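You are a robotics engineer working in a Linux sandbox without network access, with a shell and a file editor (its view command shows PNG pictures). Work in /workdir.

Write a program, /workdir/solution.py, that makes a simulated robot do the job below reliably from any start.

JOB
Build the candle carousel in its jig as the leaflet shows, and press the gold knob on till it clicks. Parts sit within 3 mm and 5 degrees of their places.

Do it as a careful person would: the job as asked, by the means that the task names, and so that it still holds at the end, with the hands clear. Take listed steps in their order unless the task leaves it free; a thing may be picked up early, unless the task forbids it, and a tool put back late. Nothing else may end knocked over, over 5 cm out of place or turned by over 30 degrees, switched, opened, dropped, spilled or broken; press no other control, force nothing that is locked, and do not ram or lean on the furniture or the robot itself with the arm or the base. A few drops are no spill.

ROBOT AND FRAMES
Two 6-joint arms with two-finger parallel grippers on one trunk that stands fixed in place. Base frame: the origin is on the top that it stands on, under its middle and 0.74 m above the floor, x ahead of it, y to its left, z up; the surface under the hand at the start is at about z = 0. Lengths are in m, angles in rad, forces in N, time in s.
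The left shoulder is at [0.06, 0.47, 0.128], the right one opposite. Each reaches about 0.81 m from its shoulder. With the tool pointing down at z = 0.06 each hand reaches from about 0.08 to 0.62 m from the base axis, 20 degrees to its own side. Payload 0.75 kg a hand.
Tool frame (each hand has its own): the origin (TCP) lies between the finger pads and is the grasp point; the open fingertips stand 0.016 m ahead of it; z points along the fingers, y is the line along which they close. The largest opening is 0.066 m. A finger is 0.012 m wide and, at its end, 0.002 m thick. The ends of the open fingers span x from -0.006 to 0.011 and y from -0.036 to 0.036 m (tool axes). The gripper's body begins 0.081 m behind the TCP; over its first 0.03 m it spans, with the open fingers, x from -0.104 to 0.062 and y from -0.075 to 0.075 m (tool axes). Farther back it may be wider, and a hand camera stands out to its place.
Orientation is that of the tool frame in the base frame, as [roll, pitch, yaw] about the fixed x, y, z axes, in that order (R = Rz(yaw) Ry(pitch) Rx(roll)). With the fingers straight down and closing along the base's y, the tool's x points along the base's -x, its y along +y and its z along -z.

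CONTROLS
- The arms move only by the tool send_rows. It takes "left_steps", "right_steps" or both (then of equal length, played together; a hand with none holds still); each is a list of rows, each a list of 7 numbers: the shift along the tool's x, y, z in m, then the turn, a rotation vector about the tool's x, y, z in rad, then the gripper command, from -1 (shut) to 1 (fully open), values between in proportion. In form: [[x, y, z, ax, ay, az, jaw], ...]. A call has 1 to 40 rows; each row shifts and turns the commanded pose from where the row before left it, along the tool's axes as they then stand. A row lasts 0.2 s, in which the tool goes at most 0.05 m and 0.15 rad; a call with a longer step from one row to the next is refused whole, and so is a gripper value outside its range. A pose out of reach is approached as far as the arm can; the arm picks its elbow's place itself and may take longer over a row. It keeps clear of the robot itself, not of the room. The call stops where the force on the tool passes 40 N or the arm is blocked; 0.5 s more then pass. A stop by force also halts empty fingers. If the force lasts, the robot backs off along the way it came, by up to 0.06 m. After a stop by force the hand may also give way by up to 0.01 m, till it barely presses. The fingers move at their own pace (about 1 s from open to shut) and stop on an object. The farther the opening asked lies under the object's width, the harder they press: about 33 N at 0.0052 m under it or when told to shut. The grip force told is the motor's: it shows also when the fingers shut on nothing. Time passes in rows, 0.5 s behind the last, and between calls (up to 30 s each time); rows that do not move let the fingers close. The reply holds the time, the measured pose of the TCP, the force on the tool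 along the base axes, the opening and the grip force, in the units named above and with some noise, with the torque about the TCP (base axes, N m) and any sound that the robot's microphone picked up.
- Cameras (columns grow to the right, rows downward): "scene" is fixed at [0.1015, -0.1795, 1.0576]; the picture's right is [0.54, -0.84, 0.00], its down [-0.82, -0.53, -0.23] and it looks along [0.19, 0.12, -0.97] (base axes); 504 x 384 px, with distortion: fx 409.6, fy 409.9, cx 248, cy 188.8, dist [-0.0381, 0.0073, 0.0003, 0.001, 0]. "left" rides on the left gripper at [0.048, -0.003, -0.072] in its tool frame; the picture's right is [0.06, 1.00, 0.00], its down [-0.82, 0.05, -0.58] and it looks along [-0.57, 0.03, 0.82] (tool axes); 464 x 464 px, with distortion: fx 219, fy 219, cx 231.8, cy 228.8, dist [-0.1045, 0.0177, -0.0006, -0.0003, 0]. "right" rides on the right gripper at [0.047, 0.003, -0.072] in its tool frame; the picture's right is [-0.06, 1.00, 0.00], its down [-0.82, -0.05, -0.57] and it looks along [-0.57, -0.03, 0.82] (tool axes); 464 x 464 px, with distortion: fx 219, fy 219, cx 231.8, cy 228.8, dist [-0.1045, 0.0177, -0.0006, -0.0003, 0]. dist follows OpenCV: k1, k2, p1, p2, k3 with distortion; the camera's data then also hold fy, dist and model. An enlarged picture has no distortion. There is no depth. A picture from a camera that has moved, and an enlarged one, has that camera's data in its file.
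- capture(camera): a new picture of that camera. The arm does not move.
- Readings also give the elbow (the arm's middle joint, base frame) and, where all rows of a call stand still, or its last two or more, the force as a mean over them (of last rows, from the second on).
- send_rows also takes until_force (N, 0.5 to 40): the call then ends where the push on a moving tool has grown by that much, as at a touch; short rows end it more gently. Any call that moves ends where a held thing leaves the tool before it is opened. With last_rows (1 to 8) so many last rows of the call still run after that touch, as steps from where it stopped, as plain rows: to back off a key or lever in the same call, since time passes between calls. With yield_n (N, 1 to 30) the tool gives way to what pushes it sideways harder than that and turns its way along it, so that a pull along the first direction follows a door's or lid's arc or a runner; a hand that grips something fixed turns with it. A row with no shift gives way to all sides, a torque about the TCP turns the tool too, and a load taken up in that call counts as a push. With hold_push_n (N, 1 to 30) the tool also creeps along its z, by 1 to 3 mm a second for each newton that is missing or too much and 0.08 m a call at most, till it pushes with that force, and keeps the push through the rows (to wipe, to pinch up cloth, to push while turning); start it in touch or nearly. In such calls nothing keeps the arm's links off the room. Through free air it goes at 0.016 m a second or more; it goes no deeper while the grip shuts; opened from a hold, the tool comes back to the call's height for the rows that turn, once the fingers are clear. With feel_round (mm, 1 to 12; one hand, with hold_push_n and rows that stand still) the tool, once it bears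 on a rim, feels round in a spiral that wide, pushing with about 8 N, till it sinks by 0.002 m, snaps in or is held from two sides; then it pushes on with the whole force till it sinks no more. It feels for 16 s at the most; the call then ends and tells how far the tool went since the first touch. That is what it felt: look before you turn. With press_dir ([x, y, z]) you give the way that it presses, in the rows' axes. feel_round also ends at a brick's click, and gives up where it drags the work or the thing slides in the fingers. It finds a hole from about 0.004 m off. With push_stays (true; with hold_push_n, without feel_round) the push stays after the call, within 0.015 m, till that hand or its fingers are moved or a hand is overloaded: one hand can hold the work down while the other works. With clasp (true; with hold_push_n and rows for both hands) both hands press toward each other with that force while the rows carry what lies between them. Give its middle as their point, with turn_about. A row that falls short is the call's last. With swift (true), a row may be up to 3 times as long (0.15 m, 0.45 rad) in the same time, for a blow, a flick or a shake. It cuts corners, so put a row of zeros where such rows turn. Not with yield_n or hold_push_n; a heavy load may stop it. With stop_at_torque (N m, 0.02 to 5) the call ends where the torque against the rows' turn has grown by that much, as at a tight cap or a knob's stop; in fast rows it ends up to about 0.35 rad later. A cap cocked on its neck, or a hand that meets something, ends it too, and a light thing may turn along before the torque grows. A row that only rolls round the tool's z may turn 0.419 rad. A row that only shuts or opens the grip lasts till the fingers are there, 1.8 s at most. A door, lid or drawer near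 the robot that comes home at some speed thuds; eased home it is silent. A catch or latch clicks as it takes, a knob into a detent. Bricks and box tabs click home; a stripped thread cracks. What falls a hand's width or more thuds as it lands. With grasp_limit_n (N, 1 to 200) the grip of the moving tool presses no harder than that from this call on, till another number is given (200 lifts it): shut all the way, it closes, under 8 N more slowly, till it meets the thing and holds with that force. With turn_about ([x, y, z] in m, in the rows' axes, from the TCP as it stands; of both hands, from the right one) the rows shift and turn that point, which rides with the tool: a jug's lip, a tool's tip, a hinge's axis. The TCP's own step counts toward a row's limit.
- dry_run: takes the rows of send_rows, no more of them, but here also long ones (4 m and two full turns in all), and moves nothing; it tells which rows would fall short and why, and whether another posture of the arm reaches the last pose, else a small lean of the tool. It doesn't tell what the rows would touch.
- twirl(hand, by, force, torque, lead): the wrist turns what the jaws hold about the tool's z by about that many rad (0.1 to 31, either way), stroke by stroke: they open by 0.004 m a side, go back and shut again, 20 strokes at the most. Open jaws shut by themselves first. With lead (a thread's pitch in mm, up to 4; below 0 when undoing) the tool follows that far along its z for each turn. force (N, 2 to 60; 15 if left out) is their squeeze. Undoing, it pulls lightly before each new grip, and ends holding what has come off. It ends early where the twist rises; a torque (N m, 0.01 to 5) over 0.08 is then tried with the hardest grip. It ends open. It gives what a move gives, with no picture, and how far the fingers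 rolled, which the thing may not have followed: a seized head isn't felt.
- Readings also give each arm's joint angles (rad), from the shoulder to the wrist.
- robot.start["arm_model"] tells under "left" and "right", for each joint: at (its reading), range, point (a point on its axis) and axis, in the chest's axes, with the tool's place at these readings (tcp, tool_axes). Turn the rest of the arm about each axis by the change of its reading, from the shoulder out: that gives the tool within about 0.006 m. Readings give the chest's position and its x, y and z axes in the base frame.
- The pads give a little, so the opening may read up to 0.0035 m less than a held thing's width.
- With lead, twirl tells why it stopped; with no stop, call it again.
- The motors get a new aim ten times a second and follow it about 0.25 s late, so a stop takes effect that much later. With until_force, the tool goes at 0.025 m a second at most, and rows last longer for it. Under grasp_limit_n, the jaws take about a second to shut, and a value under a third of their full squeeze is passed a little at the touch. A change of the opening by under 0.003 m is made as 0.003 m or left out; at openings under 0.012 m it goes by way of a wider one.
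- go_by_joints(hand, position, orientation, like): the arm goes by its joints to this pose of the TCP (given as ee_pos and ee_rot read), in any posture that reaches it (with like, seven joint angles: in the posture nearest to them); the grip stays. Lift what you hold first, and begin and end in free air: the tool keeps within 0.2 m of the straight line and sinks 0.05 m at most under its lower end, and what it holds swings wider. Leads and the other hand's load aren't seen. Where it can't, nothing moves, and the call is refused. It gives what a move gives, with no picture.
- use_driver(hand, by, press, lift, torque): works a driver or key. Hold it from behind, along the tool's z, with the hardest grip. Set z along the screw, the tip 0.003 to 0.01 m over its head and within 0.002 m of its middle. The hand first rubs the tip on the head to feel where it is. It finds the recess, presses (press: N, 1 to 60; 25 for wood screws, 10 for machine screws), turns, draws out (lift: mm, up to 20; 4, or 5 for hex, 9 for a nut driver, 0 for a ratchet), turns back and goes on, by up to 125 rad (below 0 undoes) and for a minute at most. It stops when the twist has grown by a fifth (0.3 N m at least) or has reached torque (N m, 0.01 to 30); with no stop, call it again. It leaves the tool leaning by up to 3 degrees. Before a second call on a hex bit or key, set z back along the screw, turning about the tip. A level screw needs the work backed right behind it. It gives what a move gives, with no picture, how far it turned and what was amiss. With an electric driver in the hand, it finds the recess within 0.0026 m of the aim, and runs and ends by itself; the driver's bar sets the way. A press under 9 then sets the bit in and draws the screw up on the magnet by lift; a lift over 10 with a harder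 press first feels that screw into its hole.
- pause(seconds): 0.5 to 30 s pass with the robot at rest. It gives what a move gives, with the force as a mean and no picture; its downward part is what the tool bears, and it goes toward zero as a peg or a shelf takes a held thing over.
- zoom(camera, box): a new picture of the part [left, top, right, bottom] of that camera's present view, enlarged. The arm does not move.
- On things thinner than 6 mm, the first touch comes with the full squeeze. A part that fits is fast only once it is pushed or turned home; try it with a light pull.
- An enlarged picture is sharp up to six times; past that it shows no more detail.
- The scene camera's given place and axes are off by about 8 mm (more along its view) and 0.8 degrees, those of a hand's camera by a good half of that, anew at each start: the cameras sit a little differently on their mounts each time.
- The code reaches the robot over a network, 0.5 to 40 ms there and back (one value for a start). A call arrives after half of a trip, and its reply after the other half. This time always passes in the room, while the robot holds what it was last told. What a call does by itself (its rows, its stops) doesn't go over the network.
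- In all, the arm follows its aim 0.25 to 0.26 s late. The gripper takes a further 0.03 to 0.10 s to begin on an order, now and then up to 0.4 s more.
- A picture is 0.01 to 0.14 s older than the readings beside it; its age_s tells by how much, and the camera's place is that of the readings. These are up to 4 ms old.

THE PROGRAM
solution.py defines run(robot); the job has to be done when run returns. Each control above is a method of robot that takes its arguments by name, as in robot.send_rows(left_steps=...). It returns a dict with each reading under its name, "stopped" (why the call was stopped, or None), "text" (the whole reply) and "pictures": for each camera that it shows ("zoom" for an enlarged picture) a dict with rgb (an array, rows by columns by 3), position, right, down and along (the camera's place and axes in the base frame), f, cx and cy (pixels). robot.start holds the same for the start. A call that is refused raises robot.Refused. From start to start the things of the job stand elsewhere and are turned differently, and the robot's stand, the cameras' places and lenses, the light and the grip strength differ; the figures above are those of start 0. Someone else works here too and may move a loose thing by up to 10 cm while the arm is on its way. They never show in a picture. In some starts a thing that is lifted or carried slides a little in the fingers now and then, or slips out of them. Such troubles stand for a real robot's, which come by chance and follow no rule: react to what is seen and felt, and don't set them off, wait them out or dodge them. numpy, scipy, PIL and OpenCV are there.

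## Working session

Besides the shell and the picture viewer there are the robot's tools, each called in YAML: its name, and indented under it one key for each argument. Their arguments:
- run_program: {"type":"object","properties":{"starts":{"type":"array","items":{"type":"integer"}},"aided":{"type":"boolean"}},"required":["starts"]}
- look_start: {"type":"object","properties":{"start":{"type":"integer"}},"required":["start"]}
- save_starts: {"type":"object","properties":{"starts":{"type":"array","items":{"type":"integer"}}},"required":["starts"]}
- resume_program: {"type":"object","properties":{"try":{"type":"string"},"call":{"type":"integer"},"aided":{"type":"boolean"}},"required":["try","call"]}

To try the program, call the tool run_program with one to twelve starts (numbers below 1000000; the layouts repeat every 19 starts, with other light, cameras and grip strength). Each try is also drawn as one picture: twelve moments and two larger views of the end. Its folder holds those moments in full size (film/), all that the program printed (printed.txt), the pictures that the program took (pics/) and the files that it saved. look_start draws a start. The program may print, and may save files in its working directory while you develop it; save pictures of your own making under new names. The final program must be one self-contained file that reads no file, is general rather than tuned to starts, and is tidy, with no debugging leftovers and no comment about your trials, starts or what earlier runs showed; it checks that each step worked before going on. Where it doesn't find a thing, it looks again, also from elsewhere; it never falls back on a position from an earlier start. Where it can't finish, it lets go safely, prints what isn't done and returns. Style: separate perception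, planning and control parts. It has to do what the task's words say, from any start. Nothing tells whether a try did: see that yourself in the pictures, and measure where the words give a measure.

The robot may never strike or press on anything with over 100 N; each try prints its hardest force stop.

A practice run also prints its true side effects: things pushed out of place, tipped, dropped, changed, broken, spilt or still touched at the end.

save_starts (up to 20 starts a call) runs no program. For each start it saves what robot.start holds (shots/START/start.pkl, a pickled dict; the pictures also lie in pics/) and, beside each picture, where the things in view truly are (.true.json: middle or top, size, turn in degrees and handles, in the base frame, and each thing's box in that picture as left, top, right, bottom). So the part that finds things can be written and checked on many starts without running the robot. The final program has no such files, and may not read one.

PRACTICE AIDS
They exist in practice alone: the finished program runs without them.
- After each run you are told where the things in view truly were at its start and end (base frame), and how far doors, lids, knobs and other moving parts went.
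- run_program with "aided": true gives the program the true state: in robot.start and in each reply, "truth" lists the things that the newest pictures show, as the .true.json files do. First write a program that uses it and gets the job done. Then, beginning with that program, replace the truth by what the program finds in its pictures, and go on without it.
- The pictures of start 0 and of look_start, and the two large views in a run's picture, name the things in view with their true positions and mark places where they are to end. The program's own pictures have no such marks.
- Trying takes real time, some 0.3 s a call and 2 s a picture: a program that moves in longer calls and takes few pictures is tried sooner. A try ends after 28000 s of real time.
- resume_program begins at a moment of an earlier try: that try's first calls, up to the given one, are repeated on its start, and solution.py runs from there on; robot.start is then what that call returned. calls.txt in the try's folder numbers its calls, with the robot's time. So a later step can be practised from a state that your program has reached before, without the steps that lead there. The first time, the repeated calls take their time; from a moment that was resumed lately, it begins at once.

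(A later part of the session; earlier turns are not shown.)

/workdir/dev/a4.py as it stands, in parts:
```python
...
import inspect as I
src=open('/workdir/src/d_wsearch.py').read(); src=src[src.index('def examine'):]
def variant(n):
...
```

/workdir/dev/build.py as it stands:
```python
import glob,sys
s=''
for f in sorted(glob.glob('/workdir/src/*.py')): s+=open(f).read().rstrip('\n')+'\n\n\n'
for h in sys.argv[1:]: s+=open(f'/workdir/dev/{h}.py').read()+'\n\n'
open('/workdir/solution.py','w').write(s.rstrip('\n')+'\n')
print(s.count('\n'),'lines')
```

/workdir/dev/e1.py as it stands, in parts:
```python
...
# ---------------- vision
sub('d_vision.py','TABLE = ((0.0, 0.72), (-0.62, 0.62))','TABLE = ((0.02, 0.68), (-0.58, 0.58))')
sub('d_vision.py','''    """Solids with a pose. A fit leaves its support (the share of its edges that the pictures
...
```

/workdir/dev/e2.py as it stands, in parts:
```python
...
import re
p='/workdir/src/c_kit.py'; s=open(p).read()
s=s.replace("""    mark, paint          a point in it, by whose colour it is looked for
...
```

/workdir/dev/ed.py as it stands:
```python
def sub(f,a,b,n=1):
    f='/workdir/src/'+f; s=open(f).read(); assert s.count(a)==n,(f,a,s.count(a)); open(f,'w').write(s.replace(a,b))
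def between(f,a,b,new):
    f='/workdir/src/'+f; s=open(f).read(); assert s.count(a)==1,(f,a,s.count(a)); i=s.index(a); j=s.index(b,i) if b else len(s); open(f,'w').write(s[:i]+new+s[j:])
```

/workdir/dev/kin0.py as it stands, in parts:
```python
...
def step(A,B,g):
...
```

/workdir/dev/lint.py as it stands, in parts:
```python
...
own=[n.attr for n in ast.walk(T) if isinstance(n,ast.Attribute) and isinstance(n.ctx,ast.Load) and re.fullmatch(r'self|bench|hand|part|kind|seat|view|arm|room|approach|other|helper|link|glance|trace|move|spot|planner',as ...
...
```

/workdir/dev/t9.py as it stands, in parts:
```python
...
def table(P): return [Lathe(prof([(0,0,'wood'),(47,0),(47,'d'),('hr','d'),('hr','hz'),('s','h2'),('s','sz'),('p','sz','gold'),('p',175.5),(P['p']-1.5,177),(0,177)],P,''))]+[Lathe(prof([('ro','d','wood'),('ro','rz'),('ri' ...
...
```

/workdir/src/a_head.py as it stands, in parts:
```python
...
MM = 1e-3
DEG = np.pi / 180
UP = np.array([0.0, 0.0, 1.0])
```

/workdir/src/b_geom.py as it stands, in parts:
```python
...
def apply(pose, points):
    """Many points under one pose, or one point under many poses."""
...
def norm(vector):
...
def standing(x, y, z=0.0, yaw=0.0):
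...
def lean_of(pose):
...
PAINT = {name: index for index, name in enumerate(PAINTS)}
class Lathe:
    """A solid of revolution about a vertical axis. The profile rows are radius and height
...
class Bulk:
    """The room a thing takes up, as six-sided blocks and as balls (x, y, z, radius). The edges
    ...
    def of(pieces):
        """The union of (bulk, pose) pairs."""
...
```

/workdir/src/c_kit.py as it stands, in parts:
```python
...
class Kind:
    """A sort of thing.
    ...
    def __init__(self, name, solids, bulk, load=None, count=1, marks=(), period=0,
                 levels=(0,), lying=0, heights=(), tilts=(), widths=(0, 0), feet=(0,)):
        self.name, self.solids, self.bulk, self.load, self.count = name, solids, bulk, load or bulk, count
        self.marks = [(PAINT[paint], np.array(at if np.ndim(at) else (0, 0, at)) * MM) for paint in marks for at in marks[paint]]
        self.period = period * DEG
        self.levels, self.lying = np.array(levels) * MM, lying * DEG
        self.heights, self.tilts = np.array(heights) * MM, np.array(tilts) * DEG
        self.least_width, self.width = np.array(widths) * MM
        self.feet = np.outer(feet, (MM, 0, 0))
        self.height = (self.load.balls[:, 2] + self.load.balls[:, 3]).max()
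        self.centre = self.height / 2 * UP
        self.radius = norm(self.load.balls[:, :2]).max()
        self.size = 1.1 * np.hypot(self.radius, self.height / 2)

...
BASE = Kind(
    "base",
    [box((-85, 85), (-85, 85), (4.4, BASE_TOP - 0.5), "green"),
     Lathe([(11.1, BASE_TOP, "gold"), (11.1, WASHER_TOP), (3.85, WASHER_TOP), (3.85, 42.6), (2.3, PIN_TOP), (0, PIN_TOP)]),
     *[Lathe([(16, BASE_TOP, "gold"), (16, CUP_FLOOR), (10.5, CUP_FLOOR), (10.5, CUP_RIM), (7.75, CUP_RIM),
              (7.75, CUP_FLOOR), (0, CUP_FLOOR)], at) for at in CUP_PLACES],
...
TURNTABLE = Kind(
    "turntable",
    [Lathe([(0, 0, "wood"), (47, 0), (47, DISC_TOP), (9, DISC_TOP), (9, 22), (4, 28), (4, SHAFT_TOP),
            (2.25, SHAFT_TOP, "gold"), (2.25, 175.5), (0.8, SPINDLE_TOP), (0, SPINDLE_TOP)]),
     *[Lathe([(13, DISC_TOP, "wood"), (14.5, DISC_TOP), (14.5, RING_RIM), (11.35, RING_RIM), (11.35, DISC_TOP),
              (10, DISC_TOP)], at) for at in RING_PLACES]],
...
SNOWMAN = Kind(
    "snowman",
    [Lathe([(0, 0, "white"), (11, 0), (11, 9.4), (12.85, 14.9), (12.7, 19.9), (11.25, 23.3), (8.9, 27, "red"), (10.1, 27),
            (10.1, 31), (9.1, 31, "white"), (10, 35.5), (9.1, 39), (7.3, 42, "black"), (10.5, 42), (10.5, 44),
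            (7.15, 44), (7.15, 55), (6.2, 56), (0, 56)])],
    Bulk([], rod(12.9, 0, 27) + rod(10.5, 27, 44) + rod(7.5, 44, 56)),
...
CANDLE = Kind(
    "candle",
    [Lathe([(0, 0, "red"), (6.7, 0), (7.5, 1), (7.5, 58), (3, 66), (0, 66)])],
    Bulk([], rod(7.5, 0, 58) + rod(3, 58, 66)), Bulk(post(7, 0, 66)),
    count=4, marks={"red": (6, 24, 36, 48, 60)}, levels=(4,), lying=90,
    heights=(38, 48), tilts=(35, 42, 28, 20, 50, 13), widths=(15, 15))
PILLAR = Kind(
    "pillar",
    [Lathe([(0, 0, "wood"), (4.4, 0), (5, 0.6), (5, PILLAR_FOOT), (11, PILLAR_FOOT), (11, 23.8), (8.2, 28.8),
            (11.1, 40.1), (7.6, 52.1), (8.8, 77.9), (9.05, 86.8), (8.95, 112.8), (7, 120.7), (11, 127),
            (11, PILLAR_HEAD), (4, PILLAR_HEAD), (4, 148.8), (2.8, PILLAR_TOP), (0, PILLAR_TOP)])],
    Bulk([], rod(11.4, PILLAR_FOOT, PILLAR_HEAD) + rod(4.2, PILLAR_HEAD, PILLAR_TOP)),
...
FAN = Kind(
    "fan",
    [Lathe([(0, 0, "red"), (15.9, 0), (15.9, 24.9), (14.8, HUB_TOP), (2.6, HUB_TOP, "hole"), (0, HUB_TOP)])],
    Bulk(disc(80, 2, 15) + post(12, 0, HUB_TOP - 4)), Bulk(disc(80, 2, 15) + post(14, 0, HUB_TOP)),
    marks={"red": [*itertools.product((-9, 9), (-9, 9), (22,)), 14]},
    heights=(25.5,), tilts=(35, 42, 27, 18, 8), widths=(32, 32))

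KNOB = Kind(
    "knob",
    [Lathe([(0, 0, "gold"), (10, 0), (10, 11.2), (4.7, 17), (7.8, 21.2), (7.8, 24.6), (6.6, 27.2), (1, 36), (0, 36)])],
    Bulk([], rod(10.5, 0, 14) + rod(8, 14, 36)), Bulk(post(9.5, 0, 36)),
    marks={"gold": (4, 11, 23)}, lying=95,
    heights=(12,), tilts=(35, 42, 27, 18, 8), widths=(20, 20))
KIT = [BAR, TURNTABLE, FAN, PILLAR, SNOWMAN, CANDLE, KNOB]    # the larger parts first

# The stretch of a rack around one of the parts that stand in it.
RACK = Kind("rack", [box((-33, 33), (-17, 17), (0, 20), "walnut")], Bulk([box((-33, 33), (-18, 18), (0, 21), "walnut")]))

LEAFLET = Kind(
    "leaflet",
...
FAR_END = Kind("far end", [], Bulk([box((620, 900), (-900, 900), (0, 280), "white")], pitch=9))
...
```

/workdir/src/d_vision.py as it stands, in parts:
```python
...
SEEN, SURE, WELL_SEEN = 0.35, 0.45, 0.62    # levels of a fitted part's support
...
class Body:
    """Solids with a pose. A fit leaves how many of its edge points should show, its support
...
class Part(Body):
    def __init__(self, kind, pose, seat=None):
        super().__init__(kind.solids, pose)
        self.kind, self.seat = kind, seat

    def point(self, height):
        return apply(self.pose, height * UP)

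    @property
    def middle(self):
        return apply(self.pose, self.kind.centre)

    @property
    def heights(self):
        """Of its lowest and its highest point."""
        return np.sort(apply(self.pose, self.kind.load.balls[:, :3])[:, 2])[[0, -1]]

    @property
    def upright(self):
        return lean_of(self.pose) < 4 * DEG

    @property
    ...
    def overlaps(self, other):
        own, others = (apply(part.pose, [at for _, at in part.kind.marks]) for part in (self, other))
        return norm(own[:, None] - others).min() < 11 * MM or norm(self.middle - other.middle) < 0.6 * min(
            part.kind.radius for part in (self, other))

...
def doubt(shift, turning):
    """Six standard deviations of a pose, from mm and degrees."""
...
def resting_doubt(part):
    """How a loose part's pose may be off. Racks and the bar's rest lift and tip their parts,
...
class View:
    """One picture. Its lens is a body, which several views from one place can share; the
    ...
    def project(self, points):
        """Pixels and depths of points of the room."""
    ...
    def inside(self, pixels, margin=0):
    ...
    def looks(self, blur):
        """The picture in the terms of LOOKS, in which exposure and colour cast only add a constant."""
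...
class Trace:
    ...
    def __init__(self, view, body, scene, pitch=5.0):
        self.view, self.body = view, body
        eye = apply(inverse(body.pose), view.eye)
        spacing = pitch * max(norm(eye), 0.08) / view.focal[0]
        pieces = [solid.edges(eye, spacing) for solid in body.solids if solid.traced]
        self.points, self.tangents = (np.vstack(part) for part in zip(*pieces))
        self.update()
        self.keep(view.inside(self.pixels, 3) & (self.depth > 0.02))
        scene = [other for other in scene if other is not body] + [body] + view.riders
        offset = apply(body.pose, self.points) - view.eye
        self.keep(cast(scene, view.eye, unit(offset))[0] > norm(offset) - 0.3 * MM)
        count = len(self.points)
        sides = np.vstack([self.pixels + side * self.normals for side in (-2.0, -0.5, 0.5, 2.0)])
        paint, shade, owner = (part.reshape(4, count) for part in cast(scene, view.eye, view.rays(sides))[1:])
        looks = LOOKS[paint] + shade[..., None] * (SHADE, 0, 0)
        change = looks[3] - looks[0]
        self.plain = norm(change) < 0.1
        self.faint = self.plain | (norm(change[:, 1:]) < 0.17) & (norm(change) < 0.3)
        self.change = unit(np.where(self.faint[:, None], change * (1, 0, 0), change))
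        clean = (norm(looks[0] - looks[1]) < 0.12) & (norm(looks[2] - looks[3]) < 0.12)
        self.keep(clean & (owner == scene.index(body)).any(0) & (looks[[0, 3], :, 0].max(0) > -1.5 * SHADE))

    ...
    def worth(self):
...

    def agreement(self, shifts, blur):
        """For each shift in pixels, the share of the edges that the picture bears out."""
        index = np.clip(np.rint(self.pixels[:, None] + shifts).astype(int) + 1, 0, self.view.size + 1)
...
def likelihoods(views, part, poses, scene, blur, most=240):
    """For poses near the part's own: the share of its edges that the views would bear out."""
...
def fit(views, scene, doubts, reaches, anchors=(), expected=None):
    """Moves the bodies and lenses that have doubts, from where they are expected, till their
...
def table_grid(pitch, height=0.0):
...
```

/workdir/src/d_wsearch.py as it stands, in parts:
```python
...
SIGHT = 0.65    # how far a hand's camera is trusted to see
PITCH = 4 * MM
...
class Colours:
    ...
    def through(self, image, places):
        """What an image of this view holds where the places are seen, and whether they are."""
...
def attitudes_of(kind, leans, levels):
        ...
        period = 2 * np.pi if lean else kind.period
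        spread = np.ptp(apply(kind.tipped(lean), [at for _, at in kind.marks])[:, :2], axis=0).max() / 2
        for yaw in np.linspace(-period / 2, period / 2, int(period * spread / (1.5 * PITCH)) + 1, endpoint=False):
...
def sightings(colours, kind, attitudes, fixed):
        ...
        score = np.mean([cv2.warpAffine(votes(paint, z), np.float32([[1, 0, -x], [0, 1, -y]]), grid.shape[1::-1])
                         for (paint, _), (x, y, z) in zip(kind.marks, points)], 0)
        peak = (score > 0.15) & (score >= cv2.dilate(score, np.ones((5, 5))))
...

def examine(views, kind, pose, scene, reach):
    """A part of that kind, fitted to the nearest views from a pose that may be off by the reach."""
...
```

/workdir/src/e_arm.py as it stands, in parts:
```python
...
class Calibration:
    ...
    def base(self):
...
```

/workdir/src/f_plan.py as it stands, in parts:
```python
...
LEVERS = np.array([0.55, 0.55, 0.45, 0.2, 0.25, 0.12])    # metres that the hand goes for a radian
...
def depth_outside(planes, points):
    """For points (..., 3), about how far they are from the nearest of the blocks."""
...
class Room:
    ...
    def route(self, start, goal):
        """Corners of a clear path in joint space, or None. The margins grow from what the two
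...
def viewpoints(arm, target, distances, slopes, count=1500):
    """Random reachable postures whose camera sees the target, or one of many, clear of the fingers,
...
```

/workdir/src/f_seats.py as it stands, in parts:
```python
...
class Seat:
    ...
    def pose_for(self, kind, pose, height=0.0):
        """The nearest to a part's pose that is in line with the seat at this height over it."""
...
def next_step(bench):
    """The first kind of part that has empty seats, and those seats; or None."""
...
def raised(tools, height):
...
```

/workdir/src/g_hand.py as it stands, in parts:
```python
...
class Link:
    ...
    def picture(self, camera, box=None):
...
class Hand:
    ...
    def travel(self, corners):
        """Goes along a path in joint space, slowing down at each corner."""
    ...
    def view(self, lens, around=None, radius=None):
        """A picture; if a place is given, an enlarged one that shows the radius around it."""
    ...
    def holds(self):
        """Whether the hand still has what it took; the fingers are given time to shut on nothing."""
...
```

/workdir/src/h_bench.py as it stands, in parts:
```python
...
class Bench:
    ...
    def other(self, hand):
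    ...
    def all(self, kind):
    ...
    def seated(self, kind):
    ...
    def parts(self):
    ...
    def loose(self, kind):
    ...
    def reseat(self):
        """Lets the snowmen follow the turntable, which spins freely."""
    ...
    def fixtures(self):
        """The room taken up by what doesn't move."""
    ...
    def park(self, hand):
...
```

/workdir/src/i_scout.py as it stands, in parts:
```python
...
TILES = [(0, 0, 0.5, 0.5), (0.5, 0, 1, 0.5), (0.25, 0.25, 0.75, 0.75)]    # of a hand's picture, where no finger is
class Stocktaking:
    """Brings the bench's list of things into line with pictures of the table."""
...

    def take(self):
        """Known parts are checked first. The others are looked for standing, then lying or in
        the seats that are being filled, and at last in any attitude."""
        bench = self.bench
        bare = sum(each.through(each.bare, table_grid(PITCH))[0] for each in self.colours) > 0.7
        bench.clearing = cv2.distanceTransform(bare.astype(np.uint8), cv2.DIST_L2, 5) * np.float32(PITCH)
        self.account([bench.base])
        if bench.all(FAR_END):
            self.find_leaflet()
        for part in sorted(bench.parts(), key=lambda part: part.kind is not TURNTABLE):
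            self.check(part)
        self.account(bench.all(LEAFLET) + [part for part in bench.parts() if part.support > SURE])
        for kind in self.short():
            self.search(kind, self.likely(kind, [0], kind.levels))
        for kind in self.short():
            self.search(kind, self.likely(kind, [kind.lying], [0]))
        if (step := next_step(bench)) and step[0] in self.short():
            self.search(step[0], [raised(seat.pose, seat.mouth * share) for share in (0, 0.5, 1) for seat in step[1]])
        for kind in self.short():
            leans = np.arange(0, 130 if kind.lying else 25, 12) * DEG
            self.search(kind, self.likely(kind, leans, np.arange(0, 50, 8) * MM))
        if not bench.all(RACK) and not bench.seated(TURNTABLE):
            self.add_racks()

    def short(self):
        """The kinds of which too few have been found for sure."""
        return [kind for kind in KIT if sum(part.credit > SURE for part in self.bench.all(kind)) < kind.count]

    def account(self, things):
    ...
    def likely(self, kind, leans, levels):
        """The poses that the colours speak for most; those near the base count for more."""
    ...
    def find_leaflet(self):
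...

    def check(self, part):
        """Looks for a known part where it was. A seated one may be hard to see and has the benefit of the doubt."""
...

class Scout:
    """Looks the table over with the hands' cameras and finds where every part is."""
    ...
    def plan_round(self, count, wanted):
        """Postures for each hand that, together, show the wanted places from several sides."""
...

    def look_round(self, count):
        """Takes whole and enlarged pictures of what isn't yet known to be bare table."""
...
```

```bash
cd /workdir/dev && python3 - <<'EOF'
from ed import *
sub('d_vision.py','''        clean = (norm(looks[0]''','''        self.outside = (owner[0] == scene.index(body)) - 1.0 * (owner[3] == scene.index(body))
        clean = (norm(looks[0]''')
sub('d_vision.py','''    def agreement(self, shifts, blur):''','''    def lopsidedness(self):
        """By how much more the outline was met on one side than on the other, as is the way with a chance likeness."""
        met = self.weight * self.met()
        return norm((met - met.sum() / self.worth().sum() * self.worth()) * self.outside @ self.normals)

    def agreement(self, shifts, blur):''')
sub('c_kit.py','''LEAFLET = Kind(''','''COLLAR = [Lathe([(0, 0, "walnut"), (17, 0), (17, 20), (0, 20)], traced=False)]
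BLADES = [Lathe([(17, 5, "wood"), (75, 5), (75, 12), (17, 12), (17, 5)], traced=False)]

LEAFLET = Kind(''')
sub('c_kit.py','''# The stretch of a rack around one of the parts that stand in it.
''','''# The stretch of a rack around one of the parts that stand in it, and what there is of it whichever way it runs.
''')
sub('c_kit.py','''"walnut")]))

COLLAR''','''"walnut")]))
COLLAR''')
sub('c_kit.py','''BLADES = [Lathe([(17, 5, "wood"), (75, 5), (75, 12), (17, 12), (17, 5)], traced=False)]
''','')
sub('c_kit.py','''    heights=(25.5,), tilts=(35, 42, 27, 18, 8), widths=(32, 32))
''','''    heights=(25.5,), tilts=(35, 42, 27, 18, 8), widths=(32, 32))
BLADES = [Lathe([(17, 5, "wood"), (75, 5), (75, 12), (17, 12), (17, 5)], traced=False)]
''')
between('d_wsearch.py','def examine(',None,'''def nearest(views, part):
    """The views that have a part in them, the nearest first."""
    sights = {view: view.project(part.middle) for view in views}
    return [view for view, (pixel, depth) in sorted(sights.items(), key=lambda item: item[1][1])
            if 0.05 < depth < SIGHT and view.inside(pixel, -0.5 * part.kind.size / depth * view.focal[0])]


def setting(part, things):
    """What hides a part or lies behind it: the other things, a fan's blades, and the rack that it may stand in."""
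    others = [thing for thing in things if thing is not part]
    others += [Body(BLADES, thing.pose) for thing in others if thing.kind is FAN]
    return others + [Body(COLLAR, standing(*part.pose[:2, 3]))] * bool(part.kind in (CANDLE, PILLAR) and part.upright)


def examine(views, kind, pose, things, reach):
    """A part of that kind, fitted to the nearest views from a pose that may be off by the reach."""
    part = Part(kind, pose)
    views = nearest(views, part)[:14]
    for yaws in ([0], np.arange(-60, 60, 10) * DEG) if kind is TURNTABLE else ([0],):
        span = np.arange(-(reach // (2 * MM)), reach // (2 * MM) + 1) * 2 * MM
        poses = np.array([[standing(x, y) @ part.pose @ standing(0, 0, 0, yaw) for x in span for y in span] for yaw in yaws])
        scores = [likelihoods(views[:8], Part(kind, each[len(each) // 2]), each, setting(part, things), 1.5, most=100)
                  for each in poses]
        part.pose, reach = poses.reshape(-1, 4, 4)[np.argmax(scores)], 3 * MM
    lenses = {view.lens: view.lens.pose for view in views}
    doubts = {part: resting_doubt(part), **dict.fromkeys(lenses, doubt(0.8, 0.12))}
    traces = fit(views, setting(part, things), doubts, (8, 6, 4, 3))
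    part.support -= sum(trace.lopsidedness() for trace in traces) / (part.showing + 3)
    for lens, given in lenses.items():
        lens.pose = given
    return part
''')
between('i_scout.py','    def take(self):','    def short(self):','''    def take(self):
        """Known parts are checked first. The others are looked for in the seats that are being
        filled, standing, lying, and at last in any attitude."""
        bench = self.bench
        bare = sum(each.through(each.bare, table_grid(PITCH))[0] for each in self.colours) > 0.7
        bench.clearing = cv2.distanceTransform(bare.astype(np.uint8), cv2.DIST_L2, 5) * np.float32(PITCH)
        self.account([bench.base])
        if bench.all(FAR_END):
            self.find_leaflet()
        for turntable in bench.seated(TURNTABLE):
            self.find_spin(turntable)
        for part in bench.parts():
            self.check(part)
        self.account(bench.all(LEAFLET) + [part for part in bench.parts() if part.credit > SURE])
        for kind in self.short():
            self.search(kind, self.likely(kind, [0], kind.levels))
        self.add_racks()
        if (step := next_step(bench)) and step[0] in self.short():
            self.search(step[0], [raised(seat.pose, seat.mouth * share) for share in (0, 0.5, 1) for seat in step[1]])
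        for kind in self.short():
            self.search(kind, self.likely(kind, [kind.lying], [0]))
        for kind in self.short():
            leans = np.arange(0, 130 if kind.lying else 25, 12) * DEG
            self.search(kind, self.likely(kind, leans, np.arange(0, 50, 8) * MM))
        self.claim_seats()

''')
between('i_scout.py','    def check(self, part):','class Scout','''    def find_spin(self, turntable):
        """The turntable spins freely, and the snowmen with it."""
        bench, before = self.bench, turntable.pose
        views = nearest(self.close, turntable)[:8]

        def spun(yaw):
            turntable.pose = before @ standing(0, 0, 0, yaw)
            bench.reseat()
            return sum(likelihoods(views, part, part.pose[None], setting(part, bench.things), 2.0)[0]
                       for part in [turntable, *bench.seated(SNOWMAN)])

        rough = max(np.arange(-60, 60, 6) * DEG, key=spun)
        spun(max(rough + np.arange(-4, 5, 2) * DEG, key=spun))

    def check(self, part):
        """Looks for a known part where it was. A seated one may be hard to see and has the benefit of the doubt."""
        bench = self.bench
        seen = examine(self.close, part.kind, part.pose, [thing for thing in bench.things if thing is not part], 5 * MM)
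        bears = any(part in other.seat.carriers for other in bench.parts() if other.seat)
        if not part.seat or (seen.support > WELL_SEEN and not part.seat.holds(seen, lax=2) and not bears):
            part.pose, part.seat = seen.pose, None
        part.support = seen.support + (0.25 if part.seat else 0)
        if part.support < SEEN and (seen.showing > 30 and not bears or not part.seat) or self.sunk(part):
            bench.things.remove(part)

    def sunk(self, part):
        """Whether a part that seems to have fallen over would lie within the base or a rack."""
        solid = Bulk.of([(thing.kind.bulk, thing.pose) for thing in self.bench.all(BASE) + self.bench.all(RACK)])
        return lean_of(part.pose) > 45 * DEG and depth_outside(solid.planes, part.marks).min() < 0

    def search(self, kind, poses):
        """Examines the poses till the kind's count is made up, and keeps the parts that are best borne out."""
        bench = self.bench
        for number, pose in enumerate(poses):
            if number > 2 and kind not in self.short():
                break
            others = [thing for thing in bench.things if thing.kind not in KIT or not thing.overlaps(Part(kind, pose))]
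            part = examine(self.close, kind, pose, others, 12 * MM)
            rivals = [other for other in bench.parts() if other.overlaps(part)]
            if (part.support > SEEN and not self.sunk(part)
                    and all(other.credit < (SEEN if other.seat else part.credit) for other in rivals)):
                bench.things = [thing for thing in bench.things if thing not in rivals] + [part]
        for part in sorted(bench.all(kind), key=lambda part: -part.credit)[kind.count:]:
            bench.things.remove(part)
        self.account([part for part in bench.all(kind) if part.credit > SURE])

    def add_racks(self):
        """Candles and pillars come in racks, which run from each to its neighbour."""
        bench = self.bench
        for kind in (CANDLE, PILLAR):
            feet = [part.point(0) for part in bench.loose(kind) if part.upright]
            for foot in feet if len(feet) > 1 else ():
                along = sorted(np.array(feet) - foot, key=norm)[1]
                if norm(along) < 0.075 and all(norm(rack.point(0) - foot) > 0.02 for rack in bench.all(RACK)):
                    bench.things.append(Part(RACK, standing(*foot[:2], 0, np.arctan2(along[1], along[0]))))
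        self.account(bench.all(RACK))

    def claim_seats(self):
        """Counts a part as seated that is seen to be so; but for the knob, whose snap has to be heard."""
        while (step := next_step(self.bench)) and step[0] is not KNOB:
            for part, seat in itertools.product(self.bench.loose(step[0]), step[1]):
                if part.support > SURE and seat.holds(part):
                    part.pose, part.seat = seat.pose_for(part.kind, part.pose), seat
                    break
            else:
                return


''')
between('i_scout.py','    def look_round(self, count):',None,'''    def plan_review(self, hand):
        """Two postures, far apart, that show the carousel from the side."""
        joints = self.bench.viewpoints(hand, self.bench.base.point(0.08), (0.26, 0.36), (20, 36), slack)[:12]
        return list(joints[np.argsort(hand.arm.lens(joints)[:, 0, 3])[[0, -1]]]) if len(joints) else []

    def look_round(self, count):
        """Takes whole and enlarged pictures of what is built, and of what isn't yet known to be bare table."""
        bench = self.bench
        wanted = table_grid(PITCH)[::11, 11:-33:11][bench.clearing[::11, 11:-33:11] < 0.03]
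        wanted = np.vstack([wanted + 0.005 * UP, wanted + 0.1 * UP])
        wanted = wanted[depth_outside(bench.fixtures().planes, wanted) > 0.02]
        for hand, postures in self.plan_round(count, wanted).items():
            postures += self.plan_review(hand) if bench.seated(TURNTABLE) else []
            while postures:
                corners = bench.route(hand, postures.pop(norm((postures - hand.joints) * LEVERS).argmin()))
                if corners is not None:
                    hand.travel(corners)
                    self.wide.append(view := bench.view(hand, hand.lens()))
                    boxes = (np.array(TILES) * np.tile(view.size, 2)).astype(int).tolist()
                    self.close += [View(bench.link.picture(hand.side, box), view.lens, view.riders) for box in boxes]
            bench.park(hand)

    def survey(self):
        """Finds every part anew, and looks from more places while one is missing or in doubt."""
        bench, self.wide, self.close = self.bench, [], []
        bench.surveyed, bench.clearing = False, np.zeros(table_grid(PITCH).shape[:2], np.float32)
        for count in (10, 6, 6) if next_step(bench) else (0, 10, 6):
            self.look_round(count)
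            stock = Stocktaking(bench, self.wide, self.close)
            stock.take()
            if not stock.short():
                break
        bench.surveyed = all(len(bench.all(kind)) == kind.count for kind in KIT)
''')
sub('d_vision.py','''        own, others = (apply(part.pose, [at for _, at in part.kind.marks]) for part in (self, other))
        return norm(own[:, None] - others).min() < 11 * MM or norm(self.middle - other.middle) < 0.6 * min(
            part.kind.radius for part in (self, other))''','''        return (norm(self.marks[:, None] - other.marks).min() < 11 * MM
                or norm(self.middle - other.middle) < 0.6 * min(self.kind.radius, other.kind.radius))''')
sub('d_vision.py','''    @property
    def heights(self):''','''    @property
    def marks(self):
        return apply(self.pose, self.kind.marks)

    @property
    def heights(self):''')
sub('c_kit.py','''        self.marks = [(PAINT[paint], np.array(at if np.ndim(at) else (0, 0, at)) * MM) for paint in marks for at in marks[paint]]
''','''        self.marks = np.array([at if np.ndim(at) else (0, 0, at) for paint in marks for at in marks[paint]]) * MM
        self.paints = [PAINT[paint] for paint in marks for _ in marks[paint]]
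''')
sub('d_wsearch.py','[at for _, at in kind.marks]','kind.marks',2)
sub('d_wsearch.py','for (paint, _), (x, y, z) in zip(kind.marks, points)','for paint, (x, y, z) in zip(kind.paints, points)')
EOF
python3 lint.py | grep -v 'unused local'; sed -i 's/^    out=\[\]//' a1.py; (python3 a1.py ../runs/025_start{1,13,17,18}/round.pkl ../runs/026_start41/round0110.pkl &  python3 a1.py ../runs/025_start{2,4,7,9,0}/round.pkl; wait) | cut -c12-
```

```text
unused top ['spot']
unused methods []
unread attrs []
unknown attrs ['DOUBT', 'merit', 'reshape']
long lines 4 max 137 lines 2591
_start2/round.pkl 29s ba0.00/ le0.48/ ba0.94/3/1 tu0.68/3/0 fa0.59/1/0 pi0.50/3/0 pi0.57/2/0 sn0.65/2/0 sn0.76/3/0 sn0.71/3/0 ca0.96/2/0 ca0.91/2/0 ca0.92/3/1 ca0.93/3/1 kn0.90/2/0
_start4/round.pkl 31s fa0.00/ ba0.00/ ba0.98/1/0 tu0.62/1/0 fa0.67/0/0 pi0.56/1/0 pi0.63/1/0 sn0.71/0/0 sn0.72/0/0 sn0.67/1/0 ca0.89/2/0 ca0.86/2/1 ca0.90/2/2 ca0.93/2/2 kn0.85/0/0
_start7/round.pkl 27s ba0.00/ le0.51/ ba0.90/2/1 tu0.64/1/0 fa0.52/0/0 pi0.61/2/0 pi0.61/1/0 sn0.64/1/0 sn0.71/1/0 sn0.70/1/0 ca0.85/2/1 ca0.74/1/0 ca0.90/2/1 ca0.93/2/2 kn0.91/0/0
_start9/round.pkl 30s ba0.00/ le0.40/ ba0.98/3/0 tu0.67/1/0 fa0.63/2/0 pi0.57/2/0 pi0.65/1/0 sn0.59/1/0 sn0.68/2/0 sn0.67/1/0 ca0.90/1/1 ca0.94/1/1 ca0.88/2/1 ca0.97/2/1 kn0.93/1/0
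_start0/round.pkl 31s ba0.00/ le0.44/ ba0.93/2/0 tu0.73/2/0 fa0.63/1/0 pi0.56/2/0 pi0.57/2/0 sn0.59/1/0 sn0.56/1/0 sn0.50/0/0 ca0.84/2/1 ca0.89/2/1 ca0.86/2/1 ca0.93/2/1 kn0.90/1/0
_start1/round.pkl 29s ba0.00/ le0.41/ ba0.97/2/0 tu0.61/1/0 fa0.66/2/0 pi0.55/2/0 pi0.52/1/0 sn0.67/1/0 sn0.50/2/0 sn0.80/2/0 ca0.91/2/1 ca0.91/3/0 ca0.93/3/1 ca0.88/3/0 kn0.88/1/0
_start13/round.pkl 28s ba0.00/ le0.35/ ba0.94/2/0 tu0.70/3/0 fa0.55/1/0 pi0.49/2/0 pi0.60/2/0 sn0.69/2/0 sn0.59/2/0 sn0.64/2/0 ca0.87/2/0 ca0.88/2/1 ca0.85/2/0 ca0.88/3/2 kn0.87/1/0
_start17/round.pkl 64s fa0.00/ ba0.00/ ba0.92/1/0 tu0.69/1/0 fa0.56/1/0 pi0.51/1/0 pi0.56/2/0 sn0.67/0/0 ca0.86/1/0 ca0.93/2/1 ca0.90/2/1 ca0.92/3/1 kn0.88/1/0
_start18/round.pkl 31s ba0.00/ le0.41/ ba0.80/7/5 tu0.60/1/0 fa0.49/2/0 pi0.55/2/0 pi0.58/2/0 sn0.62/0/0 sn0.61/0/0 sn0.67/1/0 ca0.86/3/1 ca0.87/3/1 ca0.88/3/1 ca0.81/3/2 kn0.80/1/0
_start41/round0110.pkl 60s ba0.00/ le0.43/ ba0.88/2/1 tu0.80/1/0 fa0.56/3/0 pi0.39/2/0 pi0.59/2/0 sn0.67/2/0 sn0.70/3/0 sn0.66/4/0 ca0.85/2/0 ca0.92/2/0 ca0.85/2/0 ca0.97/2/2 kn0.92/3/0
```

```bash
cd /workdir/dev && python3 - <<'EOF'
from ed import *
sub('d_wsearch.py','''    part.support -= sum(trace.lopsidedness() for trace in traces) / (part.showing + 3)
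''','''    if kind in KIT:
        part.support -= 0.7 * sum(trace.lopsidedness() for trace in traces) / (part.showing + 3)
''')
EOF
(python3 a1.py ../runs/025_start17/round.pkl &  python3 a1.py ../runs/025_start4/round.pkl; wait) | cut -c12-; cd ..; python3 dev/build.py dbg lg
```

```text
_start4/round.pkl 29s ba0.00/ le0.49/ ba0.98/1/0 tu0.64/1/0 fa0.69/0/0 pi0.61/1/0 pi0.66/1/0 sn0.74/0/0 sn0.74/0/0 sn0.70/1/0 ca0.90/2/0 ca0.87/2/1 ca0.91/2/2 ca0.93/2/2 kn0.86/0/0
_start17/round.pkl 29s ba0.00/ le0.49/ ba0.92/1/0 tu0.71/1/0 fa0.59/1/0 pi0.54/1/0 pi0.58/2/0 sn0.71/0/0 sn0.67/1/0 sn0.68/1/0 ca0.88/1/0 ca0.94/2/1 ca0.91/2/1 ca0.93/3/1 kn0.89/1/0
2730 lines
```

run_program:
  starts: [41,42,44,45,46,47,48,49]

```text
start 41: the program ran to its end; ended at 1204 s after 994 calls; force stops 0; side effects: none; picture: runs/027_start41/film.png
truly, at the start (base frame, m): spindle turntable middle [0.498, 0.001, 0.089], turned -57.0 degrees; snowman figure middle [0.371, 0.423, 0.028], turned -50.0 degrees; snowman figure middle [0.362, 0.365, 0.028], turned -26.0 degrees; snowman figure middle [0.076, 0.143, 0.028], turned 106.0 degrees; taper candle middle [0.46, -0.122, 0.038], turned -90.0 degrees; taper candle middle [0.46, -0.177, 0.038], turned -90.0 degrees; taper candle middle [0.46, -0.232, 0.038], turned -90.0 degrees; taper candle middle [0.46, -0.287, 0.038], turned -90.0 degrees; turned pillar middle [0.385, 0.243, 0.082], turned -90.0 degrees; turned pillar middle [0.385, 0.177, 0.082], turned -90.0 degrees; bridge bar middle [0.513, 0.259, 0.006], turned -88.0 degrees; fan wheel middle [0.173, -0.187, 0.013], turned 158.0 degrees; spindle knob middle [0.526, -0.346, 0.018], turned -73.0 degrees; carousel base middle [0.33, 0.02, 0.024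], turned -90.0 degrees; carousel leaflet middle [0.679, 0.02, 0.133], turned -90.0 degrees
truly, at the end (base frame, m): spindle turntable middle [0.33, 0.02, 0.115], turned -43.0 degrees; snowman figure middle [0.321, 0.05, 0.062], turned 128.0 degrees; snowman figure middle [0.309, -0.002, 0.062], turned -43.0 degrees; snowman figure middle [0.36, 0.013, 0.062], turned 126.0 degrees; taper candle middle [0.392, 0.082, 0.056], turned 46.0 degrees; taper candle middle [0.268, -0.042, 0.056], turned -6.0 degrees; taper candle middle [0.392, -0.042, 0.056], turned -74.0 degrees; taper candle middle [0.268, 0.082, 0.056], turned 174.0 degrees; turned pillar middle [0.33, -0.05, 0.084], turned -30.0 degrees; turned pillar middle [0.33, 0.09, 0.084], turned -53.0 degrees; bridge bar middle [0.33, 0.02, 0.153], turned -90.0 degrees; fan wheel middle [0.33, 0.02, 0.18], turned -179.0 degrees; spindle knob middle [0.33, 0.02, 0.211], turned -129.0 degrees; ball knob middle [0.296, 0.485, 0.01], turned 0.0 degrees; ball knob middle [0.352, 0.485, 0.01], turned 0.0 degrees; ball knob middle [0.408, 0.485, 0.01], turned 0.0 degrees

start 42: the program ran to its end; ended at 1277 s after 966 calls; force stops 0; side effects: none; picture: runs/027_start42/film.png
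truly, at the start (base frame, m): spindle turntable middle [0.111, -0.172, 0.089], turned -161.0 degrees; snowman figure middle [0.263, 0.14, 0.028], turned -45.0 degrees; snowman figure middle [0.295, 0.089, 0.028], turned -119.0 degrees; snowman figure middle [0.089, -0.064, 0.028], turned 42.0 degrees; taper candle middle [0.46, -0.322, 0.038], turned -90.0 degrees; taper candle middle [0.46, -0.377, 0.038], turned -90.0 degrees; taper candle middle [0.46, -0.432, 0.038], turned -90.0 degrees; taper candle middle [0.46, -0.487, 0.038], turned -90.0 degrees; turned pillar middle [0.385, 0.043, 0.082], turned -90.0 degrees; turned pillar middle [0.385, -0.023, 0.082], turned -90.0 degrees; bridge bar middle [0.506, -0.155, 0.006], turned -64.0 degrees; fan wheel middle [0.298, -0.491, 0.013], turned -100.0 degrees; spindle knob middle [0.197, -0.27, 0.018], turned 63.0 degrees; tin roof middle [0.465, 0.41, 0.035], turned -90.0 degrees; square top frame middle [0.3, 0.41, 0.017], turned -90.0 degrees; lantern base middle [0.32, 0.61, 0.015], turned -90.0 degrees
truly, at the end (base frame, m): spindle turntable middle [0.33, -0.18, 0.115], turned 98.0 degrees; snowman figure middle [0.319, -0.209, 0.062], turned -36.0 degrees; snowman figure middle [0.361, -0.176, 0.062], turned -3.0 degrees; snowman figure middle [0.311, -0.156, 0.062], turned 148.0 degrees; taper candle middle [0.268, -0.242, 0.056], turned -37.0 degrees; taper candle middle [0.267, -0.118, 0.056], turned -45.0 degrees; taper candle middle [0.391, -0.118, 0.056], turned 165.0 degrees; taper candle middle [0.392, -0.242, 0.056], turned 180.0 degrees; turned pillar middle [0.33, -0.11, 0.084], turned -83.0 degrees; turned pillar middle [0.33, -0.25, 0.084], turned 23.0 degrees; bridge bar middle [0.329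, -0.18, 0.153], turned -90.0 degrees; fan wheel middle [0.33, -0.18, 0.18], turned 80.0 degrees; spindle knob middle [0.33, -0.18, 0.211], turned 175.0 degrees; square top frame middle [0.3, 0.41, 0.017], turned -90.0 degrees; tin roof middle [0.465, 0.41, 0.035], turned -90.0 degrees; ball knob middle [0.352, 0.285, 0.01], turned 0.0 degrees

start 44: the program ran to its end; ended at 1317 s after 1041 calls; force stops 0; side effects: none; picture: runs/027_start44/film.png
truly, at the start (base frame, m): spindle turntable middle [0.218, 0.183, 0.089], turned 5.0 degrees; snowman figure middle [0.51, 0.243, 0.028], turned 35.0 degrees; snowman figure middle [0.122, -0.061, 0.028], turned 167.0 degrees; snowman figure middle [0.539, 0.125, 0.028], turned -121.0 degrees; taper candle middle [0.46, -0.172, 0.038], turned -90.0 degrees; taper candle middle [0.46, -0.227, 0.038], turned -90.0 degrees; taper candle middle [0.46, -0.282, 0.038], turned -90.0 degrees; turned pillar middle [0.385, 0.193, 0.082], turned -90.0 degrees; turned pillar middle [0.385, 0.127, 0.082], turned -90.0 degrees; bridge bar middle [0.442, 0.333, 0.006], turned -151.0 degrees; fan wheel middle [0.238, -0.267, 0.013], turned 38.0 degrees; spindle knob middle [0.503, -0.077, 0.018], turned -145.0 degrees; carousel base middle [0.33, -0.03, 0.024], turned -90.0 degrees; ball knob middle [0.352, 0.435, 0.01], turned 0.0 degrees; ball knob middle [0.296, 0.435, 0.01], turned 0.0 degrees; ball knob middle [0.408, 0.435, 0.01], turned 0.0 degrees
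truly, at the end (base frame, m): spindle turntable middle [0.33, -0.031, 0.115], turned -32.0 degrees; snowman figure middle [0.314, -0.057, 0.062], turned 161.0 degrees; snowman figure middle [0.361, -0.032, 0.062], turned 145.0 degrees; snowman figure middle [0.316, -0.003, 0.062], turned -144.0 degrees; taper candle middle [0.268, -0.093, 0.056], turned -69.0 degrees; taper candle middle [0.268, 0.032, 0.056], turned 15.0 degrees; taper candle middle [0.392, 0.031, 0.056], turned -30.0 degrees; taper candle middle [0.392, -0.093, 0.056], turned 81.0 degrees; turned pillar middle [0.33, 0.04, 0.084], turned 14.0 degrees; turned pillar middle [0.33, -0.1, 0.084], turned 29.0 degrees; bridge bar middle [0.33, -0.03, 0.153], turned 90.0 degrees; fan wheel middle [0.33, -0.031, 0.18], turned 141.0 degrees; spindle knob middle [0.33, -0.031, 0.211], turned -168.0 degrees; ball knob middle [0.352, 0.435, 0.01], turned 0.0 degrees; ball knob middle [0.296, 0.435, 0.01], turned 0.0 degrees; ball knob middle [0.408, 0.435, 0.01], turned 0.0 degrees

start 45: the program ran to its end; ended at 1113 s after 971 calls; force stops 0; side effects: none; picture: runs/027_start45/film.png
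truly, at the start (base frame, m): spindle turntable middle [0.39, 0.247, 0.089], turned -72.0 degrees; snowman figure middle [0.133, -0.037, 0.028], turned 124.0 degrees; snowman figure middle [0.173, -0.107, 0.028], turned -123.0 degrees; snowman figure middle [0.206, 0.266, 0.028], turned 128.0 degrees; taper candle middle [0.46, -0.222, 0.038], turned -90.0 degrees; taper candle middle [0.46, -0.277, 0.038], turned -90.0 degrees; taper candle middle [0.46, -0.332, 0.038], turned -90.0 degrees; taper candle middle [0.46, -0.387, 0.038], turned -90.0 degrees; turned pillar middle [0.385, 0.143, 0.082], turned -90.0 degrees; turned pillar middle [0.385, 0.077, 0.082], turned -90.0 degrees; bridge bar middle [0.522, 0.139, 0.006], turned 99.0 degrees; fan wheel middle [0.249, -0.355, 0.013], turned -28.0 degrees; spindle knob middle [0.477, -0.126, 0.018], turned 62.0 degrees; carousel base middle [0.33, -0.08, 0.024], turned -90.0 degrees; ball knob middle [0.352, 0.385, 0.01], turned 0.0 degrees; ball knob middle [0.296, 0.385, 0.01], turned 0.0 degrees
truly, at the end (base frame, m): spindle turntable middle [0.33, -0.08, 0.115], turned -6.0 degrees; snowman figure middle [0.358, -0.067, 0.062], turned -179.0 degrees; snowman figure middle [0.326, -0.11, 0.062], turned -31.0 degrees; snowman figure middle [0.305, -0.061, 0.062], turned 56.0 degrees; taper candle middle [0.268, -0.141, 0.056], turned -60.0 degrees; taper candle middle [0.392, -0.018, 0.056], turned -45.0 degrees; taper candle middle [0.392, -0.142, 0.056], turned 69.0 degrees; taper candle middle [0.268, -0.017, 0.056], turned 47.0 degrees; turned pillar middle [0.33, -0.009, 0.084], turned -60.0 degrees; turned pillar middle [0.33, -0.149, 0.084], turned -118.0 degrees; bridge bar middle [0.33, -0.08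, 0.153], turned 90.0 degrees; fan wheel middle [0.33, -0.079, 0.18], turned 96.0 degrees; spindle knob middle [0.33, -0.08, 0.211], turned 5.0 degrees; square top frame middle [0.3, 0.51, 0.017], turned -90.0 degrees; ball knob middle [0.296, 0.385, 0.01], turned 0.0 degrees; ball knob middle [0.352, 0.385, 0.01], turned 0.0 degrees

start 46: the program ran to its end; ended at 1250 s after 989 calls; force stops 0; side effects: none; picture: runs/027_start46/film.png
truly, at the start (base frame, m): spindle turntable middle [0.123, 0.229, 0.089], turned -110.0 degrees; snowman figure middle [0.165, -0.013, 0.028], turned -41.0 degrees; snowman figure middle [0.481, 0.012, 0.028], turned 162.0 degrees; snowman figure middle [0.117, 0.102, 0.028], turned 17.0 degrees; taper candle middle [0.46, -0.122, 0.038], turned -90.0 degrees; taper candle middle [0.46, -0.177, 0.038], turned -90.0 degrees; taper candle middle [0.46, -0.232, 0.038], turned -90.0 degrees; taper candle middle [0.46, -0.287, 0.038], turned -90.0 degrees; turned pillar middle [0.385, 0.243, 0.082], turned -90.0 degrees; turned pillar middle [0.385, 0.177, 0.082], turned -90.0 degrees; bridge bar middle [0.301, 0.326, 0.006], turned -98.0 degrees; fan wheel middle [0.27, -0.218, 0.013], turned -73.0 degrees; spindle knob middle [0.401, -0.332, 0.018], turned 10.0 degrees; carousel base middle [0.33, 0.02, 0.024], turned -90.0 degrees; carousel leaflet middle [0.675, 0.019, 0.133], turned -89.0 degrees; ball knob middle [0.296, 0.485, 0.01], turned 0.0 degrees
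truly, at the end (base frame, m): spindle turntable middle [0.331, 0.021, 0.115], turned 25.0 degrees; snowman figure middle [0.3, 0.024, 0.062], turned 168.0 degrees; snowman figure middle [0.349, 0.046, 0.062], turned 95.0 degrees; snowman figure middle [0.344, -0.007, 0.062], turned -15.0 degrees; taper candle middle [0.393, 0.083, 0.056], turned 44.0 degrees; taper candle middle [0.268, -0.042, 0.056], turned -53.0 degrees; taper candle middle [0.269, 0.082, 0.056], turned 22.0 degrees; taper candle middle [0.393, -0.041, 0.056], turned 80.0 degrees; turned pillar middle [0.331, -0.05, 0.084], turned 37.0 degrees; turned pillar middle [0.33, 0.09, 0.084], turned -55.0 degrees; bridge bar middle [0.33, 0.02, 0.153], turned -90.0 degrees; fan wheel middle [0.331, 0.021, 0.18], turned 52.0 degrees; spindle knob middle [0.331, 0.021, 0.211], turned 107.0 degrees; ball knob middle [0.352, 0.485, 0.01], turned 0.0 degrees; ball knob middle [0.296, 0.485, 0.01], turned 0.0 degrees; ball knob middle [0.408, 0.485, 0.01], turned 0.0 degrees

start 47: the program ran to its end; ended at 1282 s after 1060 calls; force stops 0; side effects: none; picture: runs/027_start47/film.png
truly, at the start (base frame, m): spindle turntable middle [0.279, 0.198, 0.089], turned 76.0 degrees; snowman figure middle [0.134, 0.191, 0.028], turned -109.0 degrees; snowman figure middle [0.12, 0.132, 0.028], turned -149.0 degrees; snowman figure middle [0.476, 0.009, 0.028], turned 158.0 degrees; taper candle middle [0.46, -0.122, 0.038], turned -90.0 degrees; taper candle middle [0.46, -0.177, 0.038], turned -90.0 degrees; taper candle middle [0.46, -0.232, 0.038], turned -90.0 degrees; taper candle middle [0.46, -0.287, 0.038], turned -90.0 degrees; turned pillar middle [0.385, 0.243, 0.082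], turned -90.0 degrees; turned pillar middle [0.385, 0.177, 0.082], turned -90.0 degrees; bridge bar middle [0.476, 0.391, 0.006], turned -29.0 degrees; fan wheel middle [0.264, -0.221, 0.013], turned 29.0 degrees; spindle knob middle [0.434, 0.155, 0.018], turned 144.0 degrees; carousel base middle [0.33, 0.02, 0.024], turned -90.0 degrees; ball knob middle [0.352, 0.485, 0.01], turned 0.0 degrees; ball knob middle [0.408, 0.485, 0.01], turned 0.0 degrees
truly, at the end (base frame, m): spindle turntable middle [0.33, 0.02, 0.115], turned -10.0 degrees; snowman figure middle [0.325, -0.01, 0.062], turned -111.0 degrees; snowman figure middle [0.307, 0.04, 0.062], turned 8.0 degrees; snowman figure middle [0.359, 0.031, 0.062], turned 90.0 degrees; taper candle middle [0.392, 0.082, 0.056], turned 35.0 degrees; taper candle middle [0.268, -0.042, 0.056], turned -60.0 degrees; taper candle middle [0.268, 0.082, 0.056], turned -50.0 degrees; taper candle middle [0.392, -0.042, 0.056], turned 57.0 degrees; turned pillar middle [0.33, -0.05, 0.084], turned 48.0 degrees; turned pillar middle [0.33, 0.09, 0.084], turned -104.0 degrees; bridge bar middle [0.33, 0.02, 0.153], turned -90.0 degrees; fan wheel middle [0.33, 0.02, 0.18], turned 161.0 degrees; spindle knob middle [0.33, 0.02, 0.211], turned -128.0 degrees; ball knob middle [0.296, 0.485, 0.01], turned 0.0 degrees; ball knob middle [0.352, 0.485, 0.01], turned 0.0 degrees; ball knob middle [0.24, 0.485, 0.01], turned 0.0 degrees

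start 48: the program ran to its end; ended at 1299 s after 1088 calls; force stops 0; side effects: none; picture: runs/027_start48/film.png
truly, at the start (base frame, m): spindle turntable middle [0.242, 0.262, 0.089], turned 83.0 degrees; snowman figure middle [0.132, 0.309, 0.028], turned 80.0 degrees; snowman figure middle [0.259, 0.376, 0.028], turned -57.0 degrees; snowman figure middle [0.488, 0.056, 0.028], turned 43.0 degrees; taper candle middle [0.46, -0.122, 0.038], turned -90.0 degrees; taper candle middle [0.46, -0.177, 0.038], turned -90.0 degrees; taper candle middle [0.46, -0.232, 0.038], turned -90.0 degrees; taper candle middle [0.46, -0.287, 0.038], turned -90.0 degrees; turned pillar middle [0.385, 0.243, 0.082], turned -90.0 degrees; turned pillar middle [0.385, 0.177, 0.082], turned -90.0 degrees; bridge bar middle [0.484, 0.36, 0.006], turned 22.0 degrees; fan wheel middle [0.228, -0.219, 0.013], turned -156.0 degrees; spindle knob middle [0.587, -0.213, 0.018], turned -54.0 degrees; carousel base middle [0.33, 0.02, 0.024], turned -90.0 degrees; carousel leaflet middle [0.672, 0.035, 0.133], turned -91.0 degrees; ball knob middle [0.352, 0.485, 0.01], turned 0.0 degrees
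truly, at the end (base frame, m): spindle turntable middle [0.33, 0.02, 0.115], turned -9.0 degrees; snowman figure middle [0.325, -0.01, 0.062], turned 55.0 degrees; snowman figure middle [0.359, 0.032, 0.062], turned 98.0 degrees; snowman figure middle [0.306, 0.04, 0.062], turned 119.0 degrees; taper candle middle [0.392, 0.082, 0.056], turned 44.0 degrees; taper candle middle [0.268, -0.042, 0.056], turned -55.0 degrees; taper candle middle [0.268, 0.082, 0.056], turned -51.0 degrees; taper candle middle [0.392, -0.042, 0.056], turned 66.0 degrees; turned pillar middle [0.33, 0.09, 0.084], turned -173.0 degrees; turned pillar middle [0.33, -0.05, 0.084], turned -143.0 degrees; bridge bar middle [0.33, 0.02, 0.153], turned -90.0 degrees; fan wheel middle [0.33, 0.02, 0.18], turned 102.0 degrees; spindle knob middle [0.33, 0.02, 0.211], turned -42.0 degrees; ball knob middle [0.352, 0.485, 0.01], turned 0.0 degrees; ball knob middle [0.296, 0.485, 0.01], turned 0.0 degrees; ball knob middle [0.408, 0.485, 0.01], turned 0.0 degrees

start 49: the program ran to its end; ended at 1452 s after 1142 calls; force stops 0; side effects: none; picture: runs/027_start49/film.png
truly, at the start (base frame, m): spindle turntable middle [0.252, 0.064, 0.089], turned -67.0 degrees; snowman figure middle [0.053, 0.169, 0.028], turned -94.0 degrees; snowman figure middle [0.254, 0.272, 0.028], turned -9.0 degrees; snowman figure middle [0.467, -0.1, 0.028], turned -96.0 degrees; taper candle middle [0.46, -0.272, 0.038], turned -90.0 degrees; taper candle middle [0.46, -0.327, 0.038], turned -90.0 degrees; taper candle middle [0.46, -0.382, 0.038], turned -90.0 degrees; taper candle middle [0.46, -0.437, 0.038], turned -90.0 degrees; turned pillar middle [0.385, 0.093, 0.082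], turned -90.0 degrees; turned pillar middle [0.385, 0.027, 0.082], turned -90.0 degrees; bridge bar middle [0.452, 0.202, 0.006], turned 151.0 degrees; fan wheel middle [0.24, -0.344, 0.013], turned -1.0 degrees; spindle knob middle [0.474, -0.167, 0.018], turned 110.0 degrees; carousel base middle [0.33, -0.13, 0.024], turned -90.0 degrees; ball knob middle [0.352, 0.335, 0.01], turned 0.0 degrees; ball knob middle [0.296, 0.335, 0.01], turned 0.0 degrees
truly, at the end (base frame, m): spindle turntable middle [0.33, -0.13, 0.115], turned -80.0 degrees; snowman figure middle [0.299, -0.136, 0.062], turned 151.0 degrees; snowman figure middle [0.34, -0.101, 0.062], turned -160.0 degrees; snowman figure middle [0.35, -0.154, 0.062], turned -76.0 degrees; taper candle middle [0.268, -0.068, 0.056], turned 19.0 degrees; taper candle middle [0.392, -0.069, 0.056], turned 143.0 degrees; taper candle middle [0.267, -0.192, 0.056], turned -23.0 degrees; taper candle middle [0.392, -0.193, 0.056], turned -178.0 degrees; turned pillar middle [0.33, -0.06, 0.084], turned -180.0 degrees; turned pillar middle [0.329, -0.201, 0.084], turned 22.0 degrees; bridge bar middle [0.329, -0.13, 0.153], turned -90.0 degrees; fan wheel middle [0.329, -0.13, 0.18], turned -63.0 degrees; spindle knob middle [0.33, -0.13, 0.211], turned 27.0 degrees; carousel base middle [0.33, -0.13, 0.024], turned -90.0 degrees; ball knob middle [0.296, 0.335, 0.01], turned 0.0 degrees; ball knob middle [0.352, 0.335, 0.01], turned 0.0 degrees
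```

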